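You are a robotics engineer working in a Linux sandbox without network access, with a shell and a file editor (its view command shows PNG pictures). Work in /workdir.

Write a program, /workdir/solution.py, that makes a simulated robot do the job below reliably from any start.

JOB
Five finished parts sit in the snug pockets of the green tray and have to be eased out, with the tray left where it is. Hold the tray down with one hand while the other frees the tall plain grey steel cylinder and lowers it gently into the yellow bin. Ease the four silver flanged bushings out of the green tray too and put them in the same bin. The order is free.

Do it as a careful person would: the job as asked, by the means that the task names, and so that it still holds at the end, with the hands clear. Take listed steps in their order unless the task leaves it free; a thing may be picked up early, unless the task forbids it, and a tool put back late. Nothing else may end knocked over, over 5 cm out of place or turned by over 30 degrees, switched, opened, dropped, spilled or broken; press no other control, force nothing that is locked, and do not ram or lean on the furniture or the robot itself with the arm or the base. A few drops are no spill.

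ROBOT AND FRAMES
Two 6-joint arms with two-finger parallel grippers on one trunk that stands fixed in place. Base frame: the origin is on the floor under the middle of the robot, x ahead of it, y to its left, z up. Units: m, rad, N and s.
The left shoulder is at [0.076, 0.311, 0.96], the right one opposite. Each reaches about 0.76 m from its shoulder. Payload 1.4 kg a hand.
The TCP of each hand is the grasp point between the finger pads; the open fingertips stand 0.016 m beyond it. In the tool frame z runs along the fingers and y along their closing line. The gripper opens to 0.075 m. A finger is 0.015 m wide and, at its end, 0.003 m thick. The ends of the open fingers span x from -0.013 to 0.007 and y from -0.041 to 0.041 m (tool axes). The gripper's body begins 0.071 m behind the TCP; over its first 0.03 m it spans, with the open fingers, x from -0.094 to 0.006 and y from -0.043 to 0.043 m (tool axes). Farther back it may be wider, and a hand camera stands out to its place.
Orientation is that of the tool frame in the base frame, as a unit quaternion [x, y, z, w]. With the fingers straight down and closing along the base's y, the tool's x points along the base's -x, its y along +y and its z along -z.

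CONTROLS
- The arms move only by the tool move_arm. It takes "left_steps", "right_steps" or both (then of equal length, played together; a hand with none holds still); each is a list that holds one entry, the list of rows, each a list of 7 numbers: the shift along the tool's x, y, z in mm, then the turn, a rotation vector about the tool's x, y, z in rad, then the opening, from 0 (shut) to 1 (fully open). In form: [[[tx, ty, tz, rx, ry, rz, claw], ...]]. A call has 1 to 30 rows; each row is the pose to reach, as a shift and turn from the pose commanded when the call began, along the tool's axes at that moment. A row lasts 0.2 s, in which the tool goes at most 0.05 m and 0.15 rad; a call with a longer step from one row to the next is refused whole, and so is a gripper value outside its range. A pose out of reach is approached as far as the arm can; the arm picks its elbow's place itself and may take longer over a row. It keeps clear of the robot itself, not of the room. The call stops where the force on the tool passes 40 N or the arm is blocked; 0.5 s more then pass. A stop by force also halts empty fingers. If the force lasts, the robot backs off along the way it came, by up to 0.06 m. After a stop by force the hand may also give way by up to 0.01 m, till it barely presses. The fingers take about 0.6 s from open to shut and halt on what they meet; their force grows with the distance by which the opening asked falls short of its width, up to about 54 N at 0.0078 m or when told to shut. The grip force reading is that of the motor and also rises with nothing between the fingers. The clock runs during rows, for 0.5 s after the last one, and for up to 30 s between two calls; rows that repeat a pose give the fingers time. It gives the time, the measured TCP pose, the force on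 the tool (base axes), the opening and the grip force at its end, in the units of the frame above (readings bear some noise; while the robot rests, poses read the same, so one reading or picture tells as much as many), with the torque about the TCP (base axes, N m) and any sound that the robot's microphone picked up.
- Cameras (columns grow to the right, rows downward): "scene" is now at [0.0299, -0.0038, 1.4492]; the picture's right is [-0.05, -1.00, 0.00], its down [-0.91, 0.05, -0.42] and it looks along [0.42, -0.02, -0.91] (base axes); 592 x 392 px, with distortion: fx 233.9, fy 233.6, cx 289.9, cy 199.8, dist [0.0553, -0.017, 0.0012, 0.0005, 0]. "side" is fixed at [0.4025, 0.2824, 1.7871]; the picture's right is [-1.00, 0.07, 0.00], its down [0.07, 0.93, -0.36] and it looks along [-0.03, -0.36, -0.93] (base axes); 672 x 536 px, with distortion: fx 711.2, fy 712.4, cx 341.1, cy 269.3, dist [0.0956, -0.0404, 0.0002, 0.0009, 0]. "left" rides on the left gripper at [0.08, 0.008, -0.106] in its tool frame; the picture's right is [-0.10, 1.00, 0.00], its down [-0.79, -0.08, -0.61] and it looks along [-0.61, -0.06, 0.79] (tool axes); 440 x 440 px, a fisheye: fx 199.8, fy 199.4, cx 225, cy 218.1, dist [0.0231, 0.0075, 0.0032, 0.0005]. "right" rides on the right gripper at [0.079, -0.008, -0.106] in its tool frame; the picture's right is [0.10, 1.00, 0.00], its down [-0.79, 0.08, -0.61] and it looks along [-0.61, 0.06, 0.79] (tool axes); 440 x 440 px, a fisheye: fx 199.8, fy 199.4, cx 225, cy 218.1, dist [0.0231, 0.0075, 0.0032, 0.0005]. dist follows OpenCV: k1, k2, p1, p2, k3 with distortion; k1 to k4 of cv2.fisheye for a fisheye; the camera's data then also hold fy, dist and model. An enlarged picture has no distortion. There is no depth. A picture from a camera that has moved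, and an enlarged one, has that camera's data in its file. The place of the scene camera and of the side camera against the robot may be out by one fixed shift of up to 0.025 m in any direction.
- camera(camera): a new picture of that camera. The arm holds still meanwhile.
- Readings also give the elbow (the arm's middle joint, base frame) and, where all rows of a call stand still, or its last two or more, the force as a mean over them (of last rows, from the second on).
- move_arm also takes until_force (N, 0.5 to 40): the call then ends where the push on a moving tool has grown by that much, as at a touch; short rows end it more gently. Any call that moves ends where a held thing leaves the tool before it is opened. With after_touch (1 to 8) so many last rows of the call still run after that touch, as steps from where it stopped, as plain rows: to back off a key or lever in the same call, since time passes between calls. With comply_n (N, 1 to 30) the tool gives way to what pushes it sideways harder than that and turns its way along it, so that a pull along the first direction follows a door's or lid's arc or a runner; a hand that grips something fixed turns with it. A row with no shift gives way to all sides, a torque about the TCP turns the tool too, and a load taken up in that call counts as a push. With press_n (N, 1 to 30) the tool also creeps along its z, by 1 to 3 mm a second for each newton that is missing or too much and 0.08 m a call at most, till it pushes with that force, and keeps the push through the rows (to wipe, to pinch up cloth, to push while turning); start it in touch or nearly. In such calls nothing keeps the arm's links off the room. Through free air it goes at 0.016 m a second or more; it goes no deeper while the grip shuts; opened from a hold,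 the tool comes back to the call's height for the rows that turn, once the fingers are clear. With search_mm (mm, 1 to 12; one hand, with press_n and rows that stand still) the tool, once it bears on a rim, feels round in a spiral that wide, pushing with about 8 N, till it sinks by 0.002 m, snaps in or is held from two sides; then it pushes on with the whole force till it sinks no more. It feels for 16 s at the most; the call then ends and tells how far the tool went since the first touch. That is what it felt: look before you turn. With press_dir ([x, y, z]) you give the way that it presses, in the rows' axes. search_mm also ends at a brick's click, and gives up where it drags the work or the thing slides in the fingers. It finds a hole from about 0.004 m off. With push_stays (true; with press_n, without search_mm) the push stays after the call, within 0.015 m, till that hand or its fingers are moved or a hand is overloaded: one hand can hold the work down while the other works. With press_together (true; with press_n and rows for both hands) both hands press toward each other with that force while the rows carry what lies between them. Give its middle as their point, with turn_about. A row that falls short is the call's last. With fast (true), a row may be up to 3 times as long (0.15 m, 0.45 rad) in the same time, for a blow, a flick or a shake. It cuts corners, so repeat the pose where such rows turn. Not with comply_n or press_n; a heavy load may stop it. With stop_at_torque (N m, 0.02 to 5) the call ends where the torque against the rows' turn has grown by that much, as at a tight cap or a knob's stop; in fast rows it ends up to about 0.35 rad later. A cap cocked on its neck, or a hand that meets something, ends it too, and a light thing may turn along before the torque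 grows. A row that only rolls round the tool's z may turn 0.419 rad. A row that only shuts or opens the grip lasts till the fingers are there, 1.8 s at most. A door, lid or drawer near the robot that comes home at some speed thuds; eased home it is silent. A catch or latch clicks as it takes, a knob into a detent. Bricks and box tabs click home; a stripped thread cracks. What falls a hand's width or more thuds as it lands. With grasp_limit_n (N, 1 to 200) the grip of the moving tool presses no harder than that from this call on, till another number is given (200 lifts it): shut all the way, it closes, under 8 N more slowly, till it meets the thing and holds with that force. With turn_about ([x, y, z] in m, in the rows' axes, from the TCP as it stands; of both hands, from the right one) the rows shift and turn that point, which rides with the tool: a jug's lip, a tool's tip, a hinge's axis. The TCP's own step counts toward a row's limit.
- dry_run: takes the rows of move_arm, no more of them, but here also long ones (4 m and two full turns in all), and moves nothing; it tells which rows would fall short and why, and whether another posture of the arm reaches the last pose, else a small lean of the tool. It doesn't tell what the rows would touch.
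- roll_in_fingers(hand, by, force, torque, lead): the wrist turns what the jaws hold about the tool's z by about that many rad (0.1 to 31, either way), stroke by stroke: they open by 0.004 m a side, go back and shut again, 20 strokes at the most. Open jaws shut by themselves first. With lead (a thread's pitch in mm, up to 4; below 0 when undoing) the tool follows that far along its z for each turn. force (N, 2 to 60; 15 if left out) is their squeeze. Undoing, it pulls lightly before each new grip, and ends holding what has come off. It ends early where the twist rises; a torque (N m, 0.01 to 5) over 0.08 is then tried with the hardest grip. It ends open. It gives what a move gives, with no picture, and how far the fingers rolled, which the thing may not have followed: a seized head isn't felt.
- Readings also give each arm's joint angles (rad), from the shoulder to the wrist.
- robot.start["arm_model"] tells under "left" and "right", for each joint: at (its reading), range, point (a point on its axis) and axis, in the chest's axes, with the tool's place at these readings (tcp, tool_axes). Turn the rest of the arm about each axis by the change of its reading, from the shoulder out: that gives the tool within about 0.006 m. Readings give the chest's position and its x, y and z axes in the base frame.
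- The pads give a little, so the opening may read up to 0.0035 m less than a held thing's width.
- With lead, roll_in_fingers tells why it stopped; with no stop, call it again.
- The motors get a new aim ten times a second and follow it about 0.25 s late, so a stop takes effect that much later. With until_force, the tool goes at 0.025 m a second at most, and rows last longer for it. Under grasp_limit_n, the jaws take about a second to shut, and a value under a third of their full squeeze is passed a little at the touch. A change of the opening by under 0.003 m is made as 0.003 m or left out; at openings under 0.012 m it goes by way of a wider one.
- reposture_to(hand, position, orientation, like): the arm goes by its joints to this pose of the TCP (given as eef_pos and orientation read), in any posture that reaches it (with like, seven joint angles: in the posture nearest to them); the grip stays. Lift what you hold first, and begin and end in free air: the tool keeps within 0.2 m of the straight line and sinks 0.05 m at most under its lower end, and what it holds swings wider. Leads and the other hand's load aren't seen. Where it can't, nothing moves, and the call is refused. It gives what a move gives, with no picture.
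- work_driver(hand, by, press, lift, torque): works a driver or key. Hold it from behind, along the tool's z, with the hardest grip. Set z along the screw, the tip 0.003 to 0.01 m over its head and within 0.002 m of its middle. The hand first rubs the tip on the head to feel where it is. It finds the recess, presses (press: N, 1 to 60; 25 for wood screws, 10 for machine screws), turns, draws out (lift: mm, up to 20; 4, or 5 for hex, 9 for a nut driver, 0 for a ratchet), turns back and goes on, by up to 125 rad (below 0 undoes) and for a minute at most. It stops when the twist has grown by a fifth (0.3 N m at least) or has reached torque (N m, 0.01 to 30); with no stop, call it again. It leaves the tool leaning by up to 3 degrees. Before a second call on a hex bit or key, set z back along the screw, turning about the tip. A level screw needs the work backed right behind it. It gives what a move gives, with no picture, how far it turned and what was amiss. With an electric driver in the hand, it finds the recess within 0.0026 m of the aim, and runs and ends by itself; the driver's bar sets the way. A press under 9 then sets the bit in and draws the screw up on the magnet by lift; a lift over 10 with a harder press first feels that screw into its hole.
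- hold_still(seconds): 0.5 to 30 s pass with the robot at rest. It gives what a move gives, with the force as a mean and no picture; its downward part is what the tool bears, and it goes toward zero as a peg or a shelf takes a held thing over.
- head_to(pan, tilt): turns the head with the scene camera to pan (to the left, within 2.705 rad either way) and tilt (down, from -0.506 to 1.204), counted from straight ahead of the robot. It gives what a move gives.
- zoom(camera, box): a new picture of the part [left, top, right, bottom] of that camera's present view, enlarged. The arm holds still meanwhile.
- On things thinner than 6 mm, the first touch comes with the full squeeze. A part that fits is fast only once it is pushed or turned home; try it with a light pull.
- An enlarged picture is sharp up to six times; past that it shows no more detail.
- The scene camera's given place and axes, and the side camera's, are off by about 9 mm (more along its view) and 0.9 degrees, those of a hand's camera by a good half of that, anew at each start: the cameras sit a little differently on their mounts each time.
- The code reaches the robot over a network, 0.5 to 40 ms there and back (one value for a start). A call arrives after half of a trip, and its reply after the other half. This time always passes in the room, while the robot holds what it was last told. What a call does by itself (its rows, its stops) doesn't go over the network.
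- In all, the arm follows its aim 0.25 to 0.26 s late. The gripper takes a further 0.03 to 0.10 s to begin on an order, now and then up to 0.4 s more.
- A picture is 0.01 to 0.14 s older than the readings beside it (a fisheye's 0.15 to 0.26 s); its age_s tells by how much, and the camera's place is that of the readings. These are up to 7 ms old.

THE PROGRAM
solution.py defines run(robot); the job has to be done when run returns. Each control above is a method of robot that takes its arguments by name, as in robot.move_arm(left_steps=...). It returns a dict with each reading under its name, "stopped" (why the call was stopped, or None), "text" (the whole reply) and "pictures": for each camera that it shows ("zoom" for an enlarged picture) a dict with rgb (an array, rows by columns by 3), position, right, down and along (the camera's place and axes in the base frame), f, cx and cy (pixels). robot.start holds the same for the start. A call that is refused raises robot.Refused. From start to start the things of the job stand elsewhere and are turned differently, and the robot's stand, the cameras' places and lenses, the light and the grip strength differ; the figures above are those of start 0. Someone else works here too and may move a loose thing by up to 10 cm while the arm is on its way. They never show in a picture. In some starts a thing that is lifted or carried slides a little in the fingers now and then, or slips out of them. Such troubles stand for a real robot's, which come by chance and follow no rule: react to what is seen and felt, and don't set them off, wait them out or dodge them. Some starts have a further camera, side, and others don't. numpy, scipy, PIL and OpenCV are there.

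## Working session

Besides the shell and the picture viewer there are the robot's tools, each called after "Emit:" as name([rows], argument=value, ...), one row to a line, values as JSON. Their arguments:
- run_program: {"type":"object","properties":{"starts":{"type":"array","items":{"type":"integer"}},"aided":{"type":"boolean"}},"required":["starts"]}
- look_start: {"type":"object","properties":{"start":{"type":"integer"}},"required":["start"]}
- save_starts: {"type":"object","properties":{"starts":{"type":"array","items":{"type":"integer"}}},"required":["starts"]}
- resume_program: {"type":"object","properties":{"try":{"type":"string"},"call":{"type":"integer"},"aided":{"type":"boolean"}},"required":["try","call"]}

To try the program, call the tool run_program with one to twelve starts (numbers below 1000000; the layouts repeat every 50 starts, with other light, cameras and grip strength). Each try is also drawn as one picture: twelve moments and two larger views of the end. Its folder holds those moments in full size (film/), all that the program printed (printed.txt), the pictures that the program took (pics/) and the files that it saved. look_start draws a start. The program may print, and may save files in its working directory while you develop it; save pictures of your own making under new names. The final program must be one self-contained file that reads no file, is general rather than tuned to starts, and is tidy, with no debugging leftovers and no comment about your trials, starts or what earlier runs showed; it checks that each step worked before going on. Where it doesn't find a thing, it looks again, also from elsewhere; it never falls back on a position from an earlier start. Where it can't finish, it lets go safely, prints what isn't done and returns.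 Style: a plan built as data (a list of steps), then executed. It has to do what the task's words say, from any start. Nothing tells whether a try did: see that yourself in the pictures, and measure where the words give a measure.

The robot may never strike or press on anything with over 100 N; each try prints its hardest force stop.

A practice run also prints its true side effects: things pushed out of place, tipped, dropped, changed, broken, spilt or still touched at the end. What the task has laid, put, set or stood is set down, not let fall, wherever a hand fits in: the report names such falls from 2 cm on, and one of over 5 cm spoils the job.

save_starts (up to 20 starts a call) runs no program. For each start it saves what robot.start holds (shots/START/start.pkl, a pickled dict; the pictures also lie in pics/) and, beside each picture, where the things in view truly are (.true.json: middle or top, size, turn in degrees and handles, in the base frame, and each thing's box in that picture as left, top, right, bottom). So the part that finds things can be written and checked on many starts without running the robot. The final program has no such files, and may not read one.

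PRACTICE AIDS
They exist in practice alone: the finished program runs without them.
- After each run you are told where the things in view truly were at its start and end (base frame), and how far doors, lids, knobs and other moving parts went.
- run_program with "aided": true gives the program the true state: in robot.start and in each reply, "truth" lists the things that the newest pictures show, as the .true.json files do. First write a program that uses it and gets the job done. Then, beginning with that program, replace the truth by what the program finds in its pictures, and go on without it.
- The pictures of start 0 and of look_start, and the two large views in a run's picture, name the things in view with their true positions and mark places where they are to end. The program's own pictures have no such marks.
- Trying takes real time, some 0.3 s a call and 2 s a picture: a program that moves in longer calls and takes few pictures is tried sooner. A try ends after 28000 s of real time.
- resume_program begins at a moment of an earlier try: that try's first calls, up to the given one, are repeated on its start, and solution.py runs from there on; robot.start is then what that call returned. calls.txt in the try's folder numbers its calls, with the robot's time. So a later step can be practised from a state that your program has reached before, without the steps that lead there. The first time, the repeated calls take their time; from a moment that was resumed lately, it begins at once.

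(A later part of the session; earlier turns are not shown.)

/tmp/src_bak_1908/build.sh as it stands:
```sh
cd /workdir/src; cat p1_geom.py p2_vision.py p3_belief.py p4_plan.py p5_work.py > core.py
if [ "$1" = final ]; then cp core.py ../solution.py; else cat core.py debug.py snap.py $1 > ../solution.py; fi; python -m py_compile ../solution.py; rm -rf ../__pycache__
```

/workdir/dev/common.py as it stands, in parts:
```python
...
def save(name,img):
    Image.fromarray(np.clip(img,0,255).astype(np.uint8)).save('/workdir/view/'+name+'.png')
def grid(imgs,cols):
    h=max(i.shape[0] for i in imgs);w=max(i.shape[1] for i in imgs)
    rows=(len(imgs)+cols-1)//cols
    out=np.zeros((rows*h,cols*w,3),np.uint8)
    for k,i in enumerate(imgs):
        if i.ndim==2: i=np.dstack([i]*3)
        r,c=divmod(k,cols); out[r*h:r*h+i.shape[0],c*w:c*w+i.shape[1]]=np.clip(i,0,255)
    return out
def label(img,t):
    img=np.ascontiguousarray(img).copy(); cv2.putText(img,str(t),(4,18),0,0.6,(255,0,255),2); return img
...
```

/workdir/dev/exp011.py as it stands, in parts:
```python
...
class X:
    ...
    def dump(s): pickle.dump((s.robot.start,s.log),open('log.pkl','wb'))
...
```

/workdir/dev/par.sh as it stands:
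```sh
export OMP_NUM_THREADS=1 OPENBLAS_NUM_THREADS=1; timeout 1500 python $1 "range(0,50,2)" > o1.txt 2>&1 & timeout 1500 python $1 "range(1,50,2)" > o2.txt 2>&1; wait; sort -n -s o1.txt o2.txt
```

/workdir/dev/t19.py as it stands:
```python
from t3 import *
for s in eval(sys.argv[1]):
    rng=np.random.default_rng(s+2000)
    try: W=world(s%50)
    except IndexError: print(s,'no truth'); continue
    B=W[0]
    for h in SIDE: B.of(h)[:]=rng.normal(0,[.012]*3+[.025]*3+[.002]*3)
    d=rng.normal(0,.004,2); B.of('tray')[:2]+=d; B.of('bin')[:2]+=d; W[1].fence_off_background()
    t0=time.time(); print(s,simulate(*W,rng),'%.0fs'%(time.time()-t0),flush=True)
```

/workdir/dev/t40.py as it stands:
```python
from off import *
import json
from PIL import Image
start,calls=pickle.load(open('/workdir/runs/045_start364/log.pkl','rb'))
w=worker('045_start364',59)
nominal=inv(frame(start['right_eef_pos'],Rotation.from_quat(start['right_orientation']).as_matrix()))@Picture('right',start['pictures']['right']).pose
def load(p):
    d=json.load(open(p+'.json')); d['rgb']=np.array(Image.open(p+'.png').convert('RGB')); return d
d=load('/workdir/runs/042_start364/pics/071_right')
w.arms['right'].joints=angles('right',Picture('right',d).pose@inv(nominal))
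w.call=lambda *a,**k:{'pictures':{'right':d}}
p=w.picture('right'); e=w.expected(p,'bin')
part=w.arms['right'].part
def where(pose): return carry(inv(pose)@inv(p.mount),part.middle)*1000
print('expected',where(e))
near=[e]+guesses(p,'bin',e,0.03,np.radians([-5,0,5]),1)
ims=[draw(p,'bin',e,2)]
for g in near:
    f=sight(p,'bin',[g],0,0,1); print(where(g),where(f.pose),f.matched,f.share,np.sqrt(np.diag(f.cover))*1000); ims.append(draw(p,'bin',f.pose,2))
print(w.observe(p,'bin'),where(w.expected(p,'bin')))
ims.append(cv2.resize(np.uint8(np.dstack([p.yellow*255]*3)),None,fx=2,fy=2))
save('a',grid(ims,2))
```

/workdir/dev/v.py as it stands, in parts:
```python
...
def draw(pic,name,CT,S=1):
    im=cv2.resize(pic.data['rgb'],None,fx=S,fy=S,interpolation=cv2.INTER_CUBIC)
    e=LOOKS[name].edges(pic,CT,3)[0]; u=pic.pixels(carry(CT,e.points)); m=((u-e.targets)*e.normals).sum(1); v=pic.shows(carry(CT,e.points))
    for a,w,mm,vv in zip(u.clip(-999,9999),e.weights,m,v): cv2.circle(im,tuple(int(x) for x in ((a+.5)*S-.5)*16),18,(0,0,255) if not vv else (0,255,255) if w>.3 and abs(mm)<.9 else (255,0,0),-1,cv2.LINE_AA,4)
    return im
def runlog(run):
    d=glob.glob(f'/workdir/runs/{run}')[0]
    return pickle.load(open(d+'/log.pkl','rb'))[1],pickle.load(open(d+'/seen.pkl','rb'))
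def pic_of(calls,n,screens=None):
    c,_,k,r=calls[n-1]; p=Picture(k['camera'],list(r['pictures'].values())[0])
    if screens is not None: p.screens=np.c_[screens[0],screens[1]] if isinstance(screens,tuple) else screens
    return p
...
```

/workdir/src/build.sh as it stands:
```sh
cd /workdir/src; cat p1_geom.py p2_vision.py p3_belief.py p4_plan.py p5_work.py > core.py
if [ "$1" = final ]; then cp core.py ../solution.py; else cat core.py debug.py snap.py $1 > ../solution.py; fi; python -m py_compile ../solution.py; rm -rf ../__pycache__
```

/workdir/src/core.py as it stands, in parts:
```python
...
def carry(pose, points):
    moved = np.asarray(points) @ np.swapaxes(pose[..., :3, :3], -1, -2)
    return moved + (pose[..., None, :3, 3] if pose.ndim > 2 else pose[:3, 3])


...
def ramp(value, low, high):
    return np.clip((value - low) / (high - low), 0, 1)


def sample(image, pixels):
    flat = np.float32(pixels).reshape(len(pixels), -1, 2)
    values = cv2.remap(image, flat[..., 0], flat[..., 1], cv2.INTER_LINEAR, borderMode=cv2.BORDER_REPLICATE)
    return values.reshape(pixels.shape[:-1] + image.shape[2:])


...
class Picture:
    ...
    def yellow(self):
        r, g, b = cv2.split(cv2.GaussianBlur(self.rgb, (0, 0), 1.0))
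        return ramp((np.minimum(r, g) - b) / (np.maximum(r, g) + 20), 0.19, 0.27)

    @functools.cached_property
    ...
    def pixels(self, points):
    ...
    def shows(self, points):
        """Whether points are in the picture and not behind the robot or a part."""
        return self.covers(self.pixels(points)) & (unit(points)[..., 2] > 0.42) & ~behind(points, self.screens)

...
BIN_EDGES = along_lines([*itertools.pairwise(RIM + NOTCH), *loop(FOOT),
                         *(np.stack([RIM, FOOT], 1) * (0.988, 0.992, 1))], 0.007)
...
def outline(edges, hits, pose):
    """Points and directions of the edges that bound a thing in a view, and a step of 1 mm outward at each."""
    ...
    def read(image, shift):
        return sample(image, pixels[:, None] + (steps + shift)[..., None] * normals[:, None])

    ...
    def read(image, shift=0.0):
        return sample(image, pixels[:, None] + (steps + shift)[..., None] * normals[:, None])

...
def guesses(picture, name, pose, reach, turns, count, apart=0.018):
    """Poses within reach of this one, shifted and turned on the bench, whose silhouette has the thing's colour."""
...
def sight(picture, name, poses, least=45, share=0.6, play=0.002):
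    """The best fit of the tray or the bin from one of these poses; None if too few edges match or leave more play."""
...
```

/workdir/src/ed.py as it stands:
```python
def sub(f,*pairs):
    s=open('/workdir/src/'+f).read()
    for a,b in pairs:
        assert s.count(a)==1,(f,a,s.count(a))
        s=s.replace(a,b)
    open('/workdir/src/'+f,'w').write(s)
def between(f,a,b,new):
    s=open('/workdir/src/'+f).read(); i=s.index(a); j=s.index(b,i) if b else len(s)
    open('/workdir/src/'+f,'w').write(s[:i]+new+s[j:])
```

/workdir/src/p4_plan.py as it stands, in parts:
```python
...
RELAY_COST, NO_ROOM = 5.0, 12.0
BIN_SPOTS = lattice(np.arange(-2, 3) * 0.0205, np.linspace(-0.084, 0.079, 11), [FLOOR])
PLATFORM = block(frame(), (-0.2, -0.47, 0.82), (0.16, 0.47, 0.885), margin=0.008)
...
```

View /workdir/view/a.png

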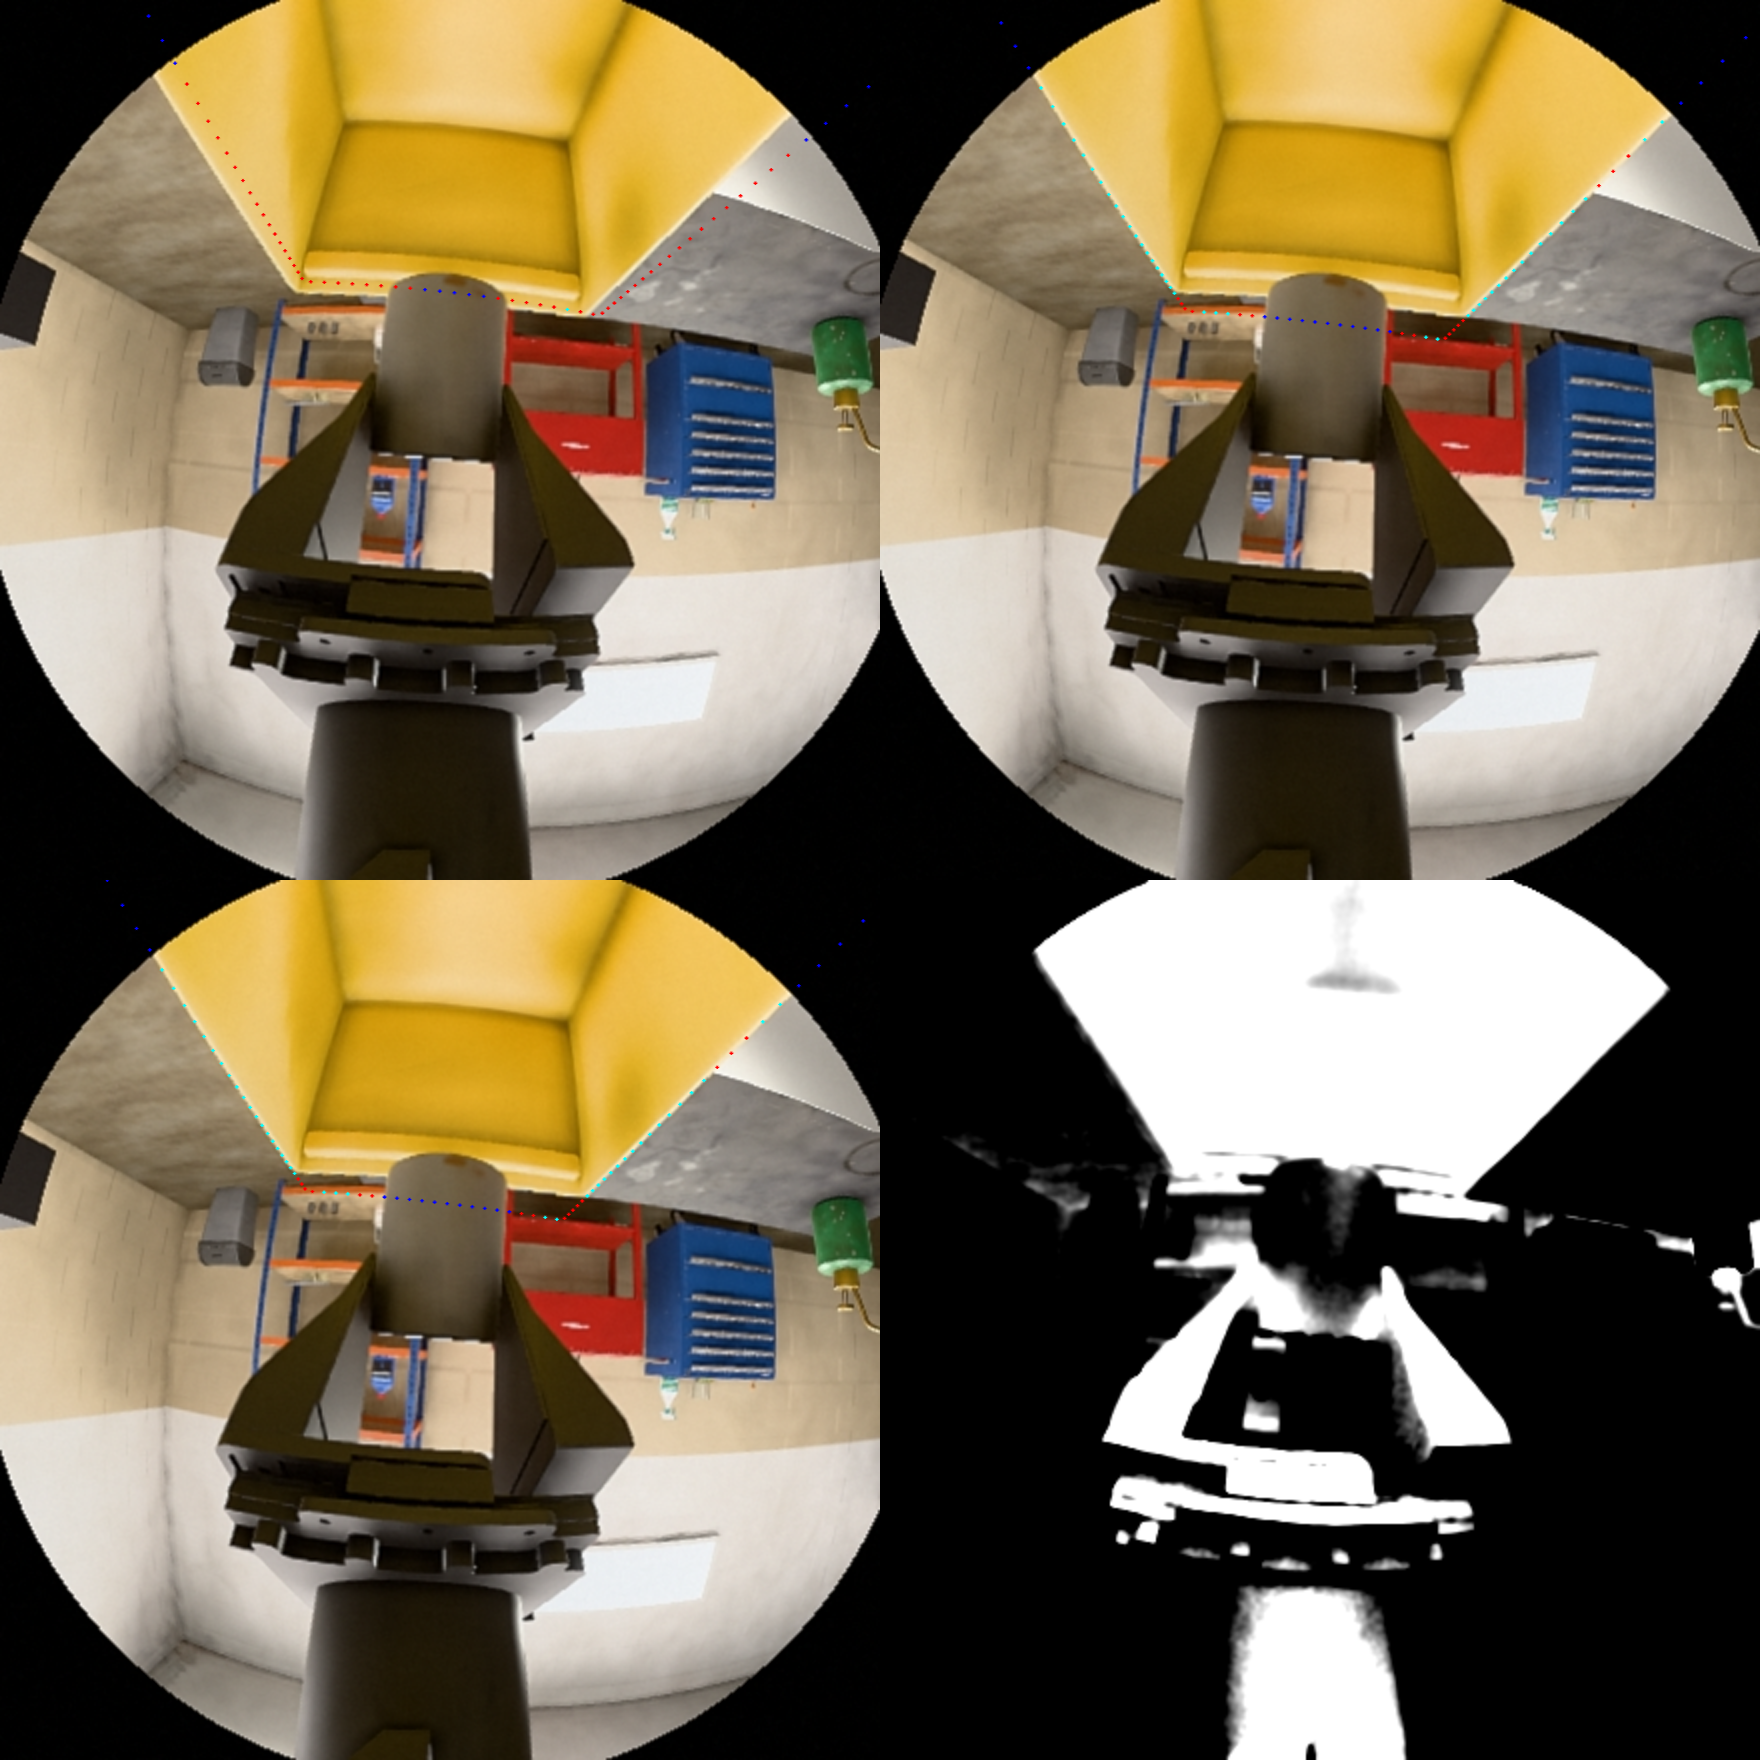

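```bash
cd /workdir/dev; cat > t41.py <<'E'
from v import *
for d in sorted(glob.glob('/workdir/runs/0[34]*/seen.pkl')):
    run=d.split('/')[-2]
    if run<'038': continue
    calls,seen=runlog(run); H={'scene':[],'left':[],'right':[]}
    for e in seen[::2]:
        if e['name']!='bin' or not e['ok']: continue
        p=pic_of(calls,e['call'],e['screens']); pts,_,aside=outline(BIN_EDGES,hits_bin,e['after'])
        P=carry(e['after'],np.vstack([pts-3*aside,pts-10*aside])); ok=p.shows(P)
        c=sample(cv2.GaussianBlur(p.rgb,(0,0),1.0),p.pixels(P))[ok]; y=sample(p.yellow,p.pixels(P))[ok]
        c=c[y>.9]; H[p.camera]+=list((c[:,1]-c[:,2])/(c[:,0]-c[:,2]))
    for e in seen[1::2]:
        if e['name']!='bin' or not e['ok']: continue
        p=pic_of(calls,e['call'],e['screens']); pts,_,aside=outline(BIN_EDGES,hits_bin,e['after'])
        P=carry(e['after'],np.vstack([pts-3*aside,pts-10*aside])); ok=p.shows(P)
        c=sample(cv2.GaussianBlur(p.rgb,(0,0),1.0),p.pixels(P))[ok]; y=sample(p.yellow,p.pixels(P))[ok]
        c=c[y>.9]; H[p.camera]+=list((c[:,1]-c[:,2])/(c[:,0]-c[:,2]))
    print(run[-3:],*[(np.percentile(h,[.5,50,99.5])*100).round().astype(int) for h in H.values() if h],flush=True)
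E
time python t41.py
```

```text
313 [68 76 81] [66 75 84] [70 77 92]
316 [64 78 81] [72 77 82] [70 75 86]
318 [67 75 78] [60 74 92] [72 77 80]
322 [71 83 87] [64 71 77] [74 79 82]
323 [70 78 83] [72 78 82] [68 75 83]
324 [ 74  81 100] [70 80 83] [69 76 82]
325 [73 80 89] [73 77 83] [72 78 97]
326 [66 78 84] [70 76 82] [71 77 83]
327 [67 73 76] [68 76 80] [67 73 78]
328 [72 80 83] [72 81 84] [71 76 80]
329 [61 67 72] [71 80 83] [73 78 83]
330 [68 77 79] [69 75 79] [70 76 80]
324 [74 81 99] [70 79 83] [69 76 90]
331 [64 76 79] [60 74 77] [68 75 84]
332 [67 75 80] [48 75 81] [68 75 78]
333 [70 75 82] [67 75 78] [73 78 81]
334 [71 76 83] [65 73 88] [65 74 78]
335 [ 76  87 100] [ 86  95 105] [68 74 78]
336 [75 81 85] [63 74 81] [78 84 96]
337 [69 79 85] [59 79 93] [72 77 80]
338 [72 77 81] [69 76 87] [68 77 88]
339 [68 75 79] [72 75 80] [68 73 84]
340 [65 74 77] [70 78 83] [72 80 87]
341 [66 76 79] [69 75 81] [68 77 83]
334 [71 76 84] [69 75 89] [65 75 81]
342 [71 75 80] [64 75 80] [66 77 84]
343 [72 79 82] [69 74 81] [70 77 81]
344 [68 74 78] [77 83 88] [73 78 81]
345 [76 80 84] [69 81 86] [ 80  85 100]
346 [ 73  96 100] [64 78 83] [72 79 83]
347 [61 72 76] [71 81 91] [69 75 79]
348 [67 77 81] [66 76 79] [68 76 94]
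349 [80 83 92] [74 79 86] [ 71  77 100]
350 [69 74 83] [59 73 79] [70 77 96]
351 [64 70 74] [67 74 79] [67 72 77]
384 [83 88 95] [74 79 87] [69 75 87]
334 [72 77 84] [65 75 94] [68 73 79]
352 [62 74 79] [68 74 81] [69 75 78]
353 [68 75 83] [69 77 83] [76 83 87]
354 [63 71 74] [70 76 80] [67 73 90]
355 [69 77 80] [73 80 83] [72 77 80]
356 [69 78 81] [66 76 80] [66 74 84]
357 [70 77 81] [71 76 82] [75 80 83]
358 [68 79 99] [61 73 75] [71 79 95]
359 [74 79 95] [ 64  73 107] [66 72 88]
361 [56 66 70] [69 76 81] [73 78 81]
362 [70 78 81] [70 77 88] [74 77 81]
434 [68 74 79] [67 73 82] [70 76 82]
364 [65 72 76] [63 72 85] [66 72 83]
real	0m16.163s
user	0m12.175s
sys	0m2.683s
```

```bash
cd /workdir/src; cp core.py ../dev/core_old.py; cat > e.py <<'E'
from ed import *
sub('p2_vision.py',("""        return ramp((np.minimum(r, g) - b) / (np.maximum(r, g) + 20), 0.19, 0.27)
""","""        not_orange = ramp((g - b) / (np.abs(r - b) + 1), 0.46, 0.56)
        return ramp((np.minimum(r, g) - b) / (np.maximum(r, g) + 20), 0.19, 0.27) * not_orange
"""))
E
python e.py; rm e.py; bash build.sh; cd ../dev; python t40.py
cat > t42.py <<'E'
from v import *
if sys.argv[1]=='old': exec(open('core_old.py').read())
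out={}
for d in sorted(glob.glob('/workdir/runs/0[34]*/seen.pkl')):
    run=d.split('/')[-2]
    if run<'038': continue
    calls,seen=runlog(run)
    for e in seen:
        if e['name']!='bin' or e['mount'] is None: continue
        p=pic_of(calls,e['call'],e['screens']); x=e['before']
        near=[x]+guesses(p,'bin',x,0.03,np.radians([-5,0,5]),1)
        f=sight(p,'bin',near,0,0,1e3)
        if f is None: continue
        tcp=lambda T:(inv(T)@inv(e['mount']))[:3,3]*1000
        out[run,e['call']]=dict(m=f.matched,s=f.share,play=np.linalg.eigvalsh(inv(f.cover)[:2,:2])[0]**-.5*1000,news=tcp(f.pose)-tcp(x),at=tcp(x),ok=e['ok'],pose=f.pose)
pickle.dump(out,open(f'bin_{sys.argv[1]}.pkl','wb'))
E
export OMP_NUM_THREADS=1 OPENBLAS_NUM_THREADS=1; time (python t42.py old & python t42.py new; wait)
cat > t43.py <<'E'
import pickle,sys,numpy as np
np.set_printoptions(precision=1,suppress=True)
A,B=[pickle.load(open(f'bin_{n}.pkl','rb')) for n in sys.argv[1:3]]
good=lambda r:r['m']>=20 and r['s']>=.72 and r['play']<8
for n,X in zip(sys.argv[1:],(A,B)):
    G=[r for r in X.values() if good(r)]; N=np.array([np.linalg.norm(r['news'][:2]) for r in G])
    print(n,len(X),len(G),'share %.3f'%np.mean([r['s'] for r in G]),np.percentile(N,[50,90,99,100]))
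for k in A:
    if k in B:
        a,b=A[k],B[k]
        low=a['at'][2]<205 and abs(a['at'][0])<75 and abs(a['at'][1])<117
        if good(a)!=good(b) or good(b) and (np.linalg.norm(a['news']-b['news'])>2.5 or low and np.linalg.norm(b['news'][:2])>9):
            print(k,a['at'].round(),*['| %d %.2f %.1f %s'%(r['m'],r['s'],r['play'],r['news']) for r in (a,b)])
E
python t43.py old new
```

```text
expected [  2.1  78.  175. ]
[  2.1  78.  175. ] [ -3.4  72.4 173.8] 49 0.9245283018867925 [ 0.9  1.6  0.6  9.3 13.1  8.2]
[-13.9  50.  175. ] [ -3.4  72.1 173.8] 49 0.9245283018867925 [ 0.8  1.6  0.6  9.5 12.9  8.4]
True [ -3.4  72.6 173.8]
old 954 799 share 0.927 [ 2.2  6.4 18.6 76.2]
new 954 799 share 0.927 [ 2.2  6.4 18.6 76.2]
('038_start316', 199) [-26. -42.  62.] | 38 0.83 5.6 [  1.1 -11.5  -0.6] | 38 0.83 5.6 [  1.1 -11.5  -0.6]
('038_start323', 123) [  2.  72. 109.] | 49 0.86 5.2 [ 1.1 -9.2 -0.9] | 49 0.86 5.2 [ 1.1 -9.2 -0.9]
('038_start325', 25) [ -0.  -0. 198.] | 107 0.96 0.5 [ -5.6 -10.8   4.5] | 107 0.96 0.5 [ -5.6 -10.8   4.5]
('038_start327', 394) [ 14.  15. 116.] | 44 0.96 4.1 [ -0.2 -10.6  -0.2] | 44 0.96 4.1 [ -0.2 -10.6  -0.2]
('038_start328', 25) [ -0.   1. 199.] | 114 0.99 0.5 [ -1.6 -10.7  -2.6] | 114 0.99 0.5 [ -1.6 -10.7  -2.6]
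('038_start329', 29) [ -1.   1. 198.] | 171 0.94 0.5 [-20.3  14.8  17.3] | 171 0.94 0.5 [-20.3  14.8  17.3]
('039_start324', 266) [-16. -40.  66.] | 32 0.91 5.8 [24.6  0.   0. ] | 32 0.91 5.8 [24.6  0.   0. ]
('039_start332', 26) [-50.  21. 200.] | 145 0.99 0.5 [-14.9  -5.4   1.3] | 145 0.99 0.5 [-14.9  -5.4   1.3]
('039_start334', 28) [ 67.  94. 201.] | 132 0.93 0.6 [  5.5 -10.9   2. ] | 132 0.93 0.6 [  5.5 -10.9   2. ]
('039_start335', 96) [35. 56. 60.] | 26 0.79 2.9 [  0.  -10.   -3.3] | 26 0.79 2.9 [  0.  -10.   -3.3]
('039_start340', 93) [ -2. -78.  58.] | 38 0.86 5.4 [ -1.2 -16.4  -0.6] | 38 0.86 5.4 [ -1.2 -16.4  -0.6]
('040_start334', 28) [ 67.  94. 200.] | 131 0.93 0.6 [  5.9 -10.3   1.4] | 131 0.93 0.6 [  5.9 -10.3   1.4]
('040_start343', 110) [ 16. -49.  64.] | 29 0.88 4.8 [11.5  7.2  1.3] | 29 0.88 4.8 [11.5  7.2  1.3]
('040_start344', 65) [ 17. -23. 128.] | 77 0.95 1.9 [-11.6  -0.5   0.9] | 77 0.95 1.9 [-11.6  -0.5   0.9]
('040_start345', 17) [  35. -109.  199.] | 118 0.97 0.6 [-9.6 -5.  -3.5] | 118 0.97 0.6 [-9.6 -5.  -3.5]
('040_start346', 236) [-16. -80.  58.] | 37 0.97 4.7 [  1.7 -14.   -0. ] | 37 0.97 4.7 [  1.7 -14.   -0. ]
('040_start351', 25) [ -1.   2. 199.] | 118 0.99 0.5 [10.1 -5.8  2.8] | 118 0.99 0.5 [10.1 -5.8  2.8]
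('040_start384', 81) [-14. -79.  74.] | 39 0.95 5.3 [  3.  -22.8  -0.9] | 39 0.95 5.3 [  3.  -22.8  -0.9]
('041_start334', 18) [ 33. -41. 200.] | 132 0.92 0.5 [18.7 73.8 -0.9] | 132 0.92 0.5 [18.7 73.8 -0.9]
('041_start334', 68) [-14. -79.  72.] | 34 0.94 3.8 [  1.8 -12.   -1.3] | 34 0.94 3.8 [  1.8 -12.   -1.3]
('041_start354', 25) [ 17. -50. 200.] | 128 0.96 0.5 [-7.1 -6.4  5. ] | 128 0.96 0.5 [-7.1 -6.4  5. ]
('041_start355', 17) [-64. -97. 203.] | 131 0.96 0.6 [ 0.1  9.7 -2.3] | 131 0.96 0.6 [ 0.1  9.7 -2.3]
('041_start355', 142) [14. -4. 66.] | 47 0.94 1.2 [-11.1   0.3   0.2] | 47 0.94 1.2 [-11.1   0.3   0.2]
real	1m48.079s
user	3m27.717s
sys	0m3.750s
```

```bash
cd /workdir/dev; sed -i "s/^if sys.argv\[1\]=='old': exec(open('core_old.py').read())/if sys.argv[1]=='old':\n    exec(open('core_old.py').read()); import v; v.Picture=Picture/" t42.py
export OMP_NUM_THREADS=1 OPENBLAS_NUM_THREADS=1; python t42.py old; python t43.py old new | awk -F'|' 'NF<3 || $2!=$3" "'
cat > t44.py <<'E'
from v import *
B=pickle.load(open(f'bin_{sys.argv[1]}.pkl','rb')); ims=[]
for run,n in eval(sys.argv[2]):
    calls,seen=runlog(run); e=[e for e in seen if e['call']==n and e['name']=='bin'][0]
    ims.append(label(draw(pic_of(calls,n,e['screens']),'bin',B[run,n]['pose']),f'{run} {n}'))
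save('a',grid(ims,4))
E
python t44.py new "[('038_start316',199),('038_start323',123),('038_start327',394),('039_start324',266),('039_start340',93),('040_start344',65),('040_start384',81),('041_start355',142)]"
```

```text
old 954 793 share 0.923 [ 2.1  6.5 19.4 76.3]
new 954 799 share 0.927 [ 2.2  6.4 18.6 76.2]
('038_start313', 166) [ 28. -36.  65.] | 42 0.81 1.9 [1.  3.9 0.1] | 40 0.75 2.0 [-4.   3.2 -0. ]
('038_start316', 199) [-26. -42.  62.] | 38 0.84 5.7 [  1.4 -12.8  -0.6] | 38 0.83 5.6 [  1.1 -11.5  -0.6]
('038_start318', 17) [  48. -195.  201.] | 122 0.81 1.0 [-9.4 -7.6 -1.7] | 133 0.86 0.9 [-6.2 -5.3 -3.9]
('038_start325', 25) [ -0.  -0. 198.] | 108 0.96 0.5 [ -5.6 -10.7   4.5] | 107 0.96 0.5 [ -5.6 -10.8   4.5]
('038_start327', 394) [ 14.  15. 116.] | 44 0.96 4.1 [ -0.2 -11.1  -0.2] | 44 0.96 4.1 [ -0.2 -10.6  -0.2]
('038_start328', 25) [ -0.   1. 199.] | 114 0.99 0.5 [ -1.5 -10.8  -2.7] | 114 0.99 0.5 [ -1.6 -10.7  -2.6]
('038_start329', 29) [ -1.   1. 198.] | 172 0.95 0.5 [-20.2  14.8  17.3] | 171 0.94 0.5 [-20.3  14.8  17.3]
('039_start331', 210) [13.  0. 66.] | 47 0.75 3.0 [-17.2  -6.2  -0.5] | 46 0.72 2.4 [-26.   -6.4  -0.3]
('039_start332', 26) [-50.  21. 200.] | 145 0.99 0.5 [-14.9  -5.3   1.2] | 145 0.99 0.5 [-14.9  -5.4   1.3]
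('039_start334', 28) [ 67.  94. 201.] | 132 0.93 0.6 [  5.5 -10.8   2. ] | 132 0.93 0.6 [  5.5 -10.9   2. ]
('039_start341', 127) [ 33. -27. 113.] | 61 0.87 2.2 [ 3.2  1.4 -0.1] | 65 0.93 2.1 [5.5 3.2 0.4]
('040_start334', 28) [ 67.  94. 200.] | 131 0.93 0.6 [  6.  -10.4   1.6] | 131 0.93 0.6 [  5.9 -10.3   1.4]
('040_start342', 171) [-33.  26. 175.] | 60 0.86 3.3 [ 5.1 -6.6  0.9] | 68 1.00 2.3 [-1.7 -2.1  1.2]
('040_start343', 17) [   1. -201.  202.] | 106 0.72 0.8 [-5.5  2.5 -0.5] | 127 0.86 0.8 [-5.5  2.4 -0.6]
('040_start343', 139) [-32.  26. 112.] | 39 0.74 5.6 [ 2.7 -3.3 -0.2] | 40 0.77 5.7 [-0.7 -3.8  0.3]
('040_start344', 65) [ 17. -23. 128.] | 76 0.94 1.9 [-10.6  -0.5   0.8] | 77 0.95 1.9 [-11.6  -0.5   0.9]
('040_start344', 226) [ 15. -64.  64.] | 29 0.81 3.2 [-1.6  0.7 -3.2] | 29 0.78 3.2 [-1.4 -4.2 -3.5]
('040_start345', 17) [  35. -109.  199.] | 118 0.97 0.6 [-9.7 -5.  -3.5] | 118 0.97 0.6 [-9.6 -5.  -3.5]
('040_start346', 63) [ -0.  72. 129.] | 45 0.96 8.0 [-3.5 -8.9 -0.4] | 46 0.98 6.8 [-2.4 -4.1 -0.4]
('040_start348', 94) [ -1. -81. 113.] | 46 0.68 1.4 [-1.2 -0.8 -0.7] | 55 0.80 1.2 [-1.4  0.1 -0.5]
('041_start334', 18) [ 33. -41. 200.] | 134 0.94 0.5 [18.7 73.9 -0.9] | 132 0.92 0.5 [18.7 73.8 -0.9]
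('041_start354', 25) [ 17. -50. 200.] | 129 0.97 0.5 [-7.  -6.3  5. ] | 128 0.96 0.5 [-7.1 -6.4  5. ]
('041_start358', 43) [257. -94. 115.] | 65 0.67 1.1 [-0.9 -2.4 -0.3] | 73 0.76 1.1 [0.8 0.7 1.3]
('041_start358', 53) [258. -96. 112.] | 54 0.63 1.8 [-0.7 -4.   1.2] | 63 0.74 1.8 [-1.  -3.3  0.8]
('041_start358', 93) [ 242. -101.  131.] | 66 0.71 1.4 [ 0.1 -2.9  1.8] | 67 0.72 1.4 [ 0.2 -2.7  2.3]
('041_start358', 143) [239. -98. 125.] | 68 0.72 1.4 [-1.1 -5.   1.8] | 69 0.73 1.4 [ 0.1 -5.1  4.1]
('041_start358', 277) [ 436. -130.   26.] | 45 0.92 5.7 [  9.4 -17.6   3. ] | 40 0.89 5.4 [11.8 -5.6  3.6]
('041_start362', 192) [ 14. -23. 114.] | 89 0.78 0.4 [ 1.6  1.3 -0.6] | 89 0.77 0.5 [ 4.5 -0.  -0.8]
('041_start362', 194) [ 12. -23.  62.] | 48 0.75 6.5 [-12.6  -2.5  -0.8] | 50 0.78 5.8 [-5.7 -2.5 -0.8]
```

View /workdir/view/a.png

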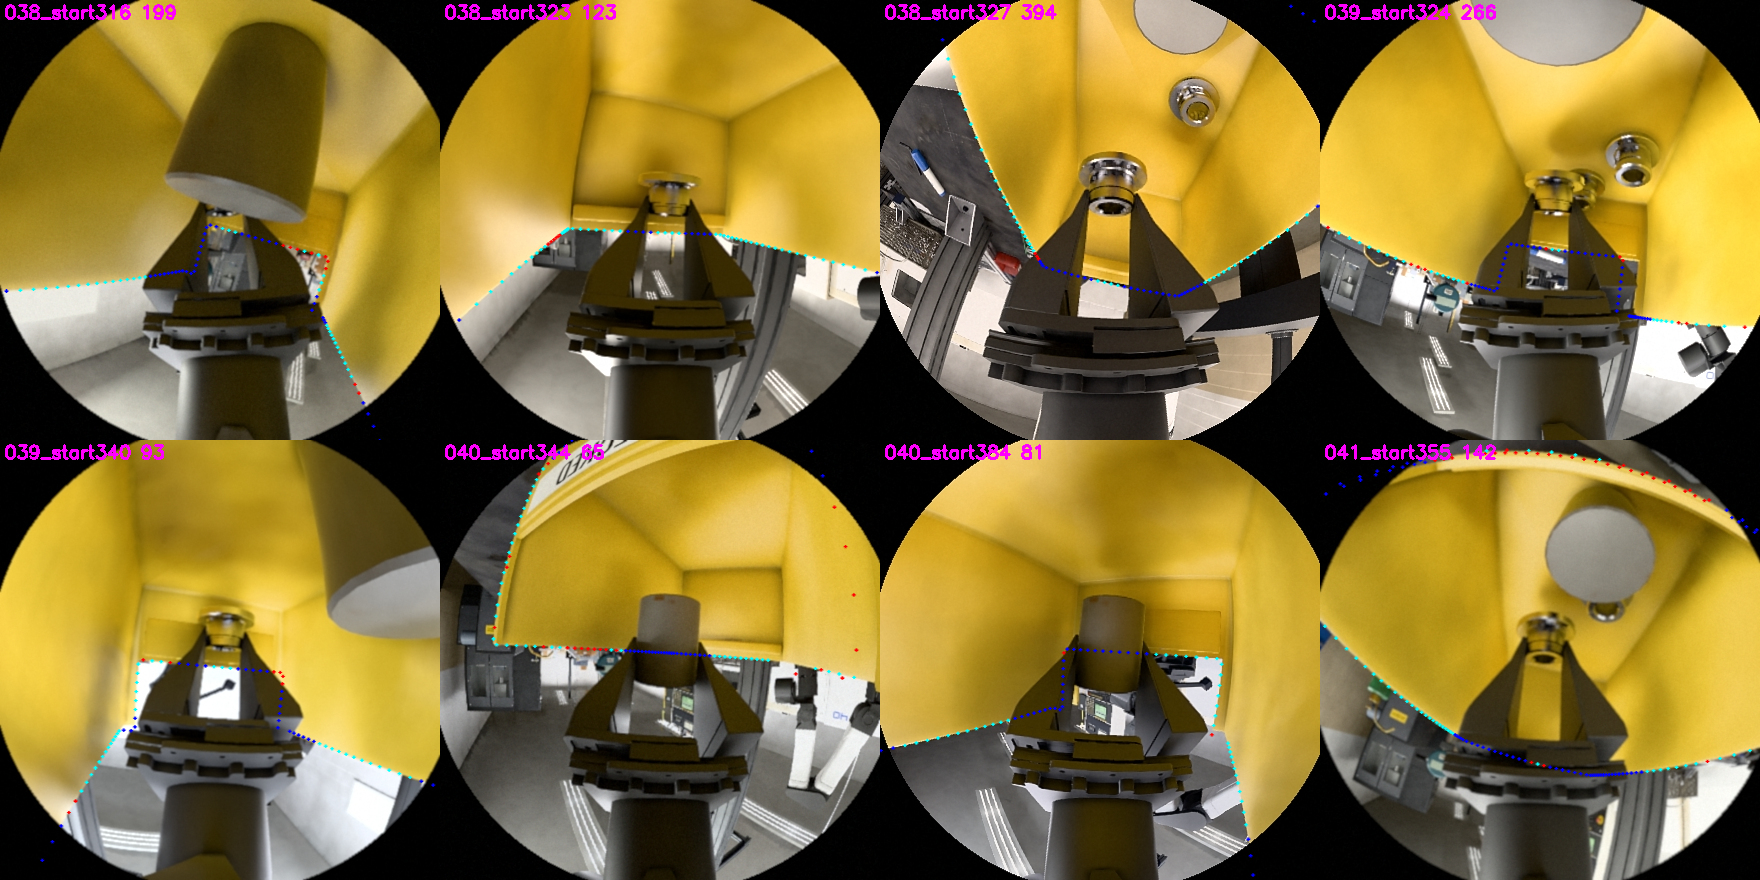

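```bash
cd /workdir/dev; sort -n -s o1.txt o2.txt > before.txt; cd ../src; cat > e.py <<'E'
from ed import *
sub('p4_plan.py',("np.linspace(-0.084, 0.079, 11)","np.linspace(-0.084, 0.076, 11)"))
E
python e.py; rm e.py; bash build.sh; cd ../dev; time bash par.sh t19.py | cut -c1-170
```

```text
Still running in the background as job /tmp/bash_jobs.1000/f02b441f83e3 (pid 13395).
```

```bash
cat /tmp/bash_jobs.1000/f02b441f83e3/stdout; echo; grep -n "def simulate" -A32 /workdir/dev/t3.py | cut -c1-220
```

```text
0 C:h25R10/0(3) | =R30/20(3) | h52R30/10(2) | =R40/8(3) | =R40/14(2) 44s
1 C:h25R0/0(1) | =R48/12(3) | h52R20/10(1) | =R30/10(2) | =R40/10(2) 94s
2 C:h25R0/0(1) | h35R20/10(1) | =R48/12(3) | =R48/18(3) | h52R40/14(2) 70s
3 C:h15R20/0(2) | =R40/23(3) | h52R30/14(2) | =R40/13(3) | =R48/12(3) 44s
4 C:h25R40/0(3) | h25R55/25(3) | h25R55/10(3) | h35L40/21(4) | =L40/13(2) 27s
5 C:h15R20/0(4) | =R40/23(3) | h52R30/14(2) | =R40/14(2) | =R48/7(3) 58s
6 C:h15R20/0(3) | =R48/21(6) | h52R40/21(4) | =R48/27(4) | =R55/12(3) 29s
7 C:h25R10/0(3) | =R30/14(2) | =R48/7(3) | =R48/21(3) | h52R40/14(3) 67s
8 C:h25R0/0(1) | =R48/12(3) | h52R30/10(2) | =R30/10(2) | =R40/10(2) 74s
9 C:h15R20/0(3) | =R40/23(3) | h52R30/14(2) | =R40/14(2) | =R48/7(3) 34s
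10 C:h25R55/0(5) | h52L48/12(8) | =L20R40/10(2) | h52L40/15(9) | =L20R40/30(4) 34s
11 C:h25R0/0(1) | h35R20/10(2) | =R48/12(3) | =R48/21(3) | h52R40/10(2) 71s
12 C:h52L-19/0(2) | =L20/10(1) | =L0/10(2) | =L10/0(1) | =L20/10(1) 37s
13 C:h25R55/0(3) | =R55/7(2) | h35L40/21(6) | =L40/18(6) | =L48/7(6) 33s
14 C:h25R48/0(5) | =R55/10(4) | h52R40/14(3) | =R48/13(3) | =R55/0(3) 48s
15 C:h25R-19/0(2) | h35R30/20(2) | =R48/13(3) | =R48/18(3) | h52R40/10(3) 49s
16 C:h15R48/0(12) | =R55/10(4) | h35L10/23(4) | =L30/23(4) | =L55/10(3) 22s
17 C:h25R0/0(2) | h35R20/10(2) | =R48/7(2) | =R48/21(3) | h52R40/14(2) 61s
18 C:h25R30/0(4) | h25R40/10(3) | h25L48/12(5) | =L40/21(6) | =L40/8(6) 37s
19 C:h35R48/0(3) | =R40/10(3) | h52R40/10(3) | =R48/12(4) | =R55/10(4) 26s
20 C:h25R0/0(2) | h35R30/20(2) | =R48/7(3) | =R48/21(3) | h52R40/14(3) 62s
21 C:h25R40/0(5) | =R40/0(2) | =R48/13(2) | h45L20/23(4) | =L20/21(5) 38s
22 C:h25R48/0(3) | =R55/10(3) | h25R48/18(3) | h45R55/12(3) | h25L30R20/10(1) 41s
23 C:h58L10/0(3) | =L20/10(2) | h25R55/0(2) | h52L20/14(2) | =L20/0(2) 32s
24 C:h25R0/0(1) | =R55/10(2) | h52R20/10(2) | =R20/10(2) | =R30/10(2) 77s
25 C:h25R0/0(1) | h35R20/10(2) | h15L40/13(3) | =L40/23(3) | =L20/10(4) 71s
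26 C:h35R55/0(4) | =R55/10(5) | h25L48/7(6) | h45R48/21(5) | h52R55/25(4) 41s
27 C:h25R48/0(2) | =R55/7(3) | h25R55/12(2) | h35L30R20/10(2) | h35L20R20/0(1) 36s
28 C:h25R0/0(2) | h35R20/10(2) | =R48/12(3) | =R40/14(3) | h52R30/14(2) 75s
29 C:h15R0/0(1) | =R48/12(2) | h15L30/10(2) | =L40/14(3) | =L10/10(3) 61s
30 C:h25R40/0(4) | =R55/18(4) | h35L20/10(3) | =L30/21(3) | =L30/10(2) 41s
31 C:h25R0/0(2) | =R55/10(2) | h52R30/10(2) | =R30/10(3) | =R30/22(3) 81s
32 C:h25R0/0(2) | h35R20/10(1) | =R48/12(3) | =R40/14(3) | h52R30/10(2) 74s
33 C:h25R48/0(2) | =R30/10(2) | h25L48/12(2) | =L55/12(2) | =L10/10(2) 52s
34 C:h25R48/0(5) | h52L20/10(2) | =L0/10(2) | =L10/10(2) | =L10/14(2) 36s
35 C:h25R0/0(2) | h35R20/10(2) | =R48/7(2) | =R48/18(3) | h52R40/14(2) 54s
36 C:h25R-9/0(1) | h35R20/10(1) | =R48/13(3) | =R40/10(2) | h52R30/10(2) 70s
37 C:h25R-9/0(1) | h35R30/10(2) | =R48/12(3) | =R48/21(3) | h52R40/14(2) 51s
38 C:h25R48/0(2) | =R55/0(3) | h25R55/10(3) | h35L48/7(6) | =L55/10(6) 31s
39 C:h15R20/0(3) | =R40/0(3) | h25L30/21(3) | =L40/13(3) | =L30/14(3) 54s
40 C:h25R30/0(3) | =R48/0(4) | h25L10/0(3) | =L20/10(3) | =L10/10(3) 46s
41 C:h15R20/0(4) | =R40/20(3) | h25R48/22(3) | =R48/13(3) | h25L40R40/21(4) 42s
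42 C:h25R-19/0(2) | h35R30/20(2) | =R48/13(3) | =R48/18(3) | h52R40/10(2) 35s
43 C:h25R48/0(4) | h25R40/20(3) | =R55/10(4) | h45R48/8(2) | h52R55/0(3) 36s
44 C:h0R55/0(6) | h52L20/14(3) | =L10/0(2) | =L10/10(3) | =L20/14(3) 28s
45 C:h15R20/0(3) | =R40/10(3) | h25L40/21(3) | =L40/13(3) | =L40/10(2) 55s
46 C:h25R40/0(3) | h25R40/14(2) | =R48/22(3) | h45R48/8(3) | h52R55/0(4) 35s
47 C:h25R0/0(2) | h25R20/10(1) | h52R20/0(1) | =R30/10(2) | =R40/0(2) 41s
48 C:h25R48/0(2) | =R55/10(4) | h52R40/10(2) | =R48/8(3) | =R55/10(3) 51s
49 C:h25R48/0(4) | =R55/10(2) | h52R48/18(2) | =R55/12(3) | h35L30R30/10(2) 36s

12:def simulate(B,P,parts,arms,rng):
13-    out=[]
14-    while True:
15-        todo=[p for p in parts if p.on!='bin' and not p.lost]
16-        if not todo: break
17-        p,route=next(((p,r) for m in MARGINS for p in todo for r in [P.route(p,m)] if r),(None,None))
18-        if p is None: out.append('FAIL'+str([(p.kind.name[0],p.on,[(len(P.grips(h,p,p.footing()[0],p.on,p.footing()[1][None])),len(P.bin_stances(h,p.kind,p.footing()[0])),len(P.holds(OTHER[h],0))) for h in SIDE]) for 
19-        txt=p.kind.name[0].replace('f','').replace('s','C:')
20-        for n in range(4):
21-            if not route: txt+='STUCK'; p.lost=True; break
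22-            hold,grip,goal=route
23-            for a in arms.values(): a.load=0
24-            if hold:
25-                same=arms[hold.hand].stance is not None and arms[hold.hand].stance.pose is hold.pose
26-                arms[hold.hand].load=-5; arms[hold.hand].stance=hold; txt+='=' if same else 'h%d'%np.degrees(hold.tilt+.001)
27-            arms[grip.hand].stance=None
28-            lean=np.degrees(np.arccos(min(1,(goal.pose@inv(grip_pose(goal.form,0,goal.tilt)))[2,2])))
29-            txt+='!'*int(min(grip.margin,goal.margin)<=0)+'%s%d'%(grip.hand[0].upper(),np.degrees(grip.tilt+.001))+('/%.0f(%.0f)'%(lean,goal.cost) if goal.thing=='bin' else '')
30-            p.on=goal.thing;p.middle=goal.spot+UP*goal.form.height/2+rng.normal(0,.002,3)*[1,1,0]; p.seated=False
31-            if p.on=='bin': break
32-            route=P.route(p,0) or P.route(p,-.002)
33-        else: txt+='LOOP'; p.lost=True
34-        out.append(txt)
35-    return ' | '.join(out)
36-if __name__=='__main__':
37-  for s in eval(sys.argv[1]):
38-    try: W=world(s)
39-    except IndexError: print(s,'no truth'); continue
40-    t0=time.time(); print(s,simulate(*W,np.random.default_rng(s)),'%.0fs'%(time.time()-t0),flush=True)
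```

```bash
cd /workdir/src && bash build.sh final && diff ../dev/final_042.py ../solution.py; python /tmp/lint.py | grep -v " [xyzid]$"; awk 'length>120' ../solution.py; grep -n "DEBUG\|pickle\|open(\|truth" ../solution.py
```

```text
303c303,304
<         return ramp((np.minimum(r, g) - b) / (np.maximum(r, g) + 20), 0.19, 0.27)
---
>         not_orange = ramp((g - b) / (np.abs(r - b) + 1), 0.46, 0.56)
>         return ramp((np.minimum(r, g) - b) / (np.maximum(r, g) + 20), 0.19, 0.27) * not_orange
840c841
< BIN_SPOTS = lattice(np.arange(-2, 3) * 0.0205, np.linspace(-0.084, 0.079, 11), [FLOOR])
---
> BIN_SPOTS = lattice(np.arange(-2, 3) * 0.0205, np.linspace(-0.084, 0.076, 11), [FLOOR])
once: ['run']
```

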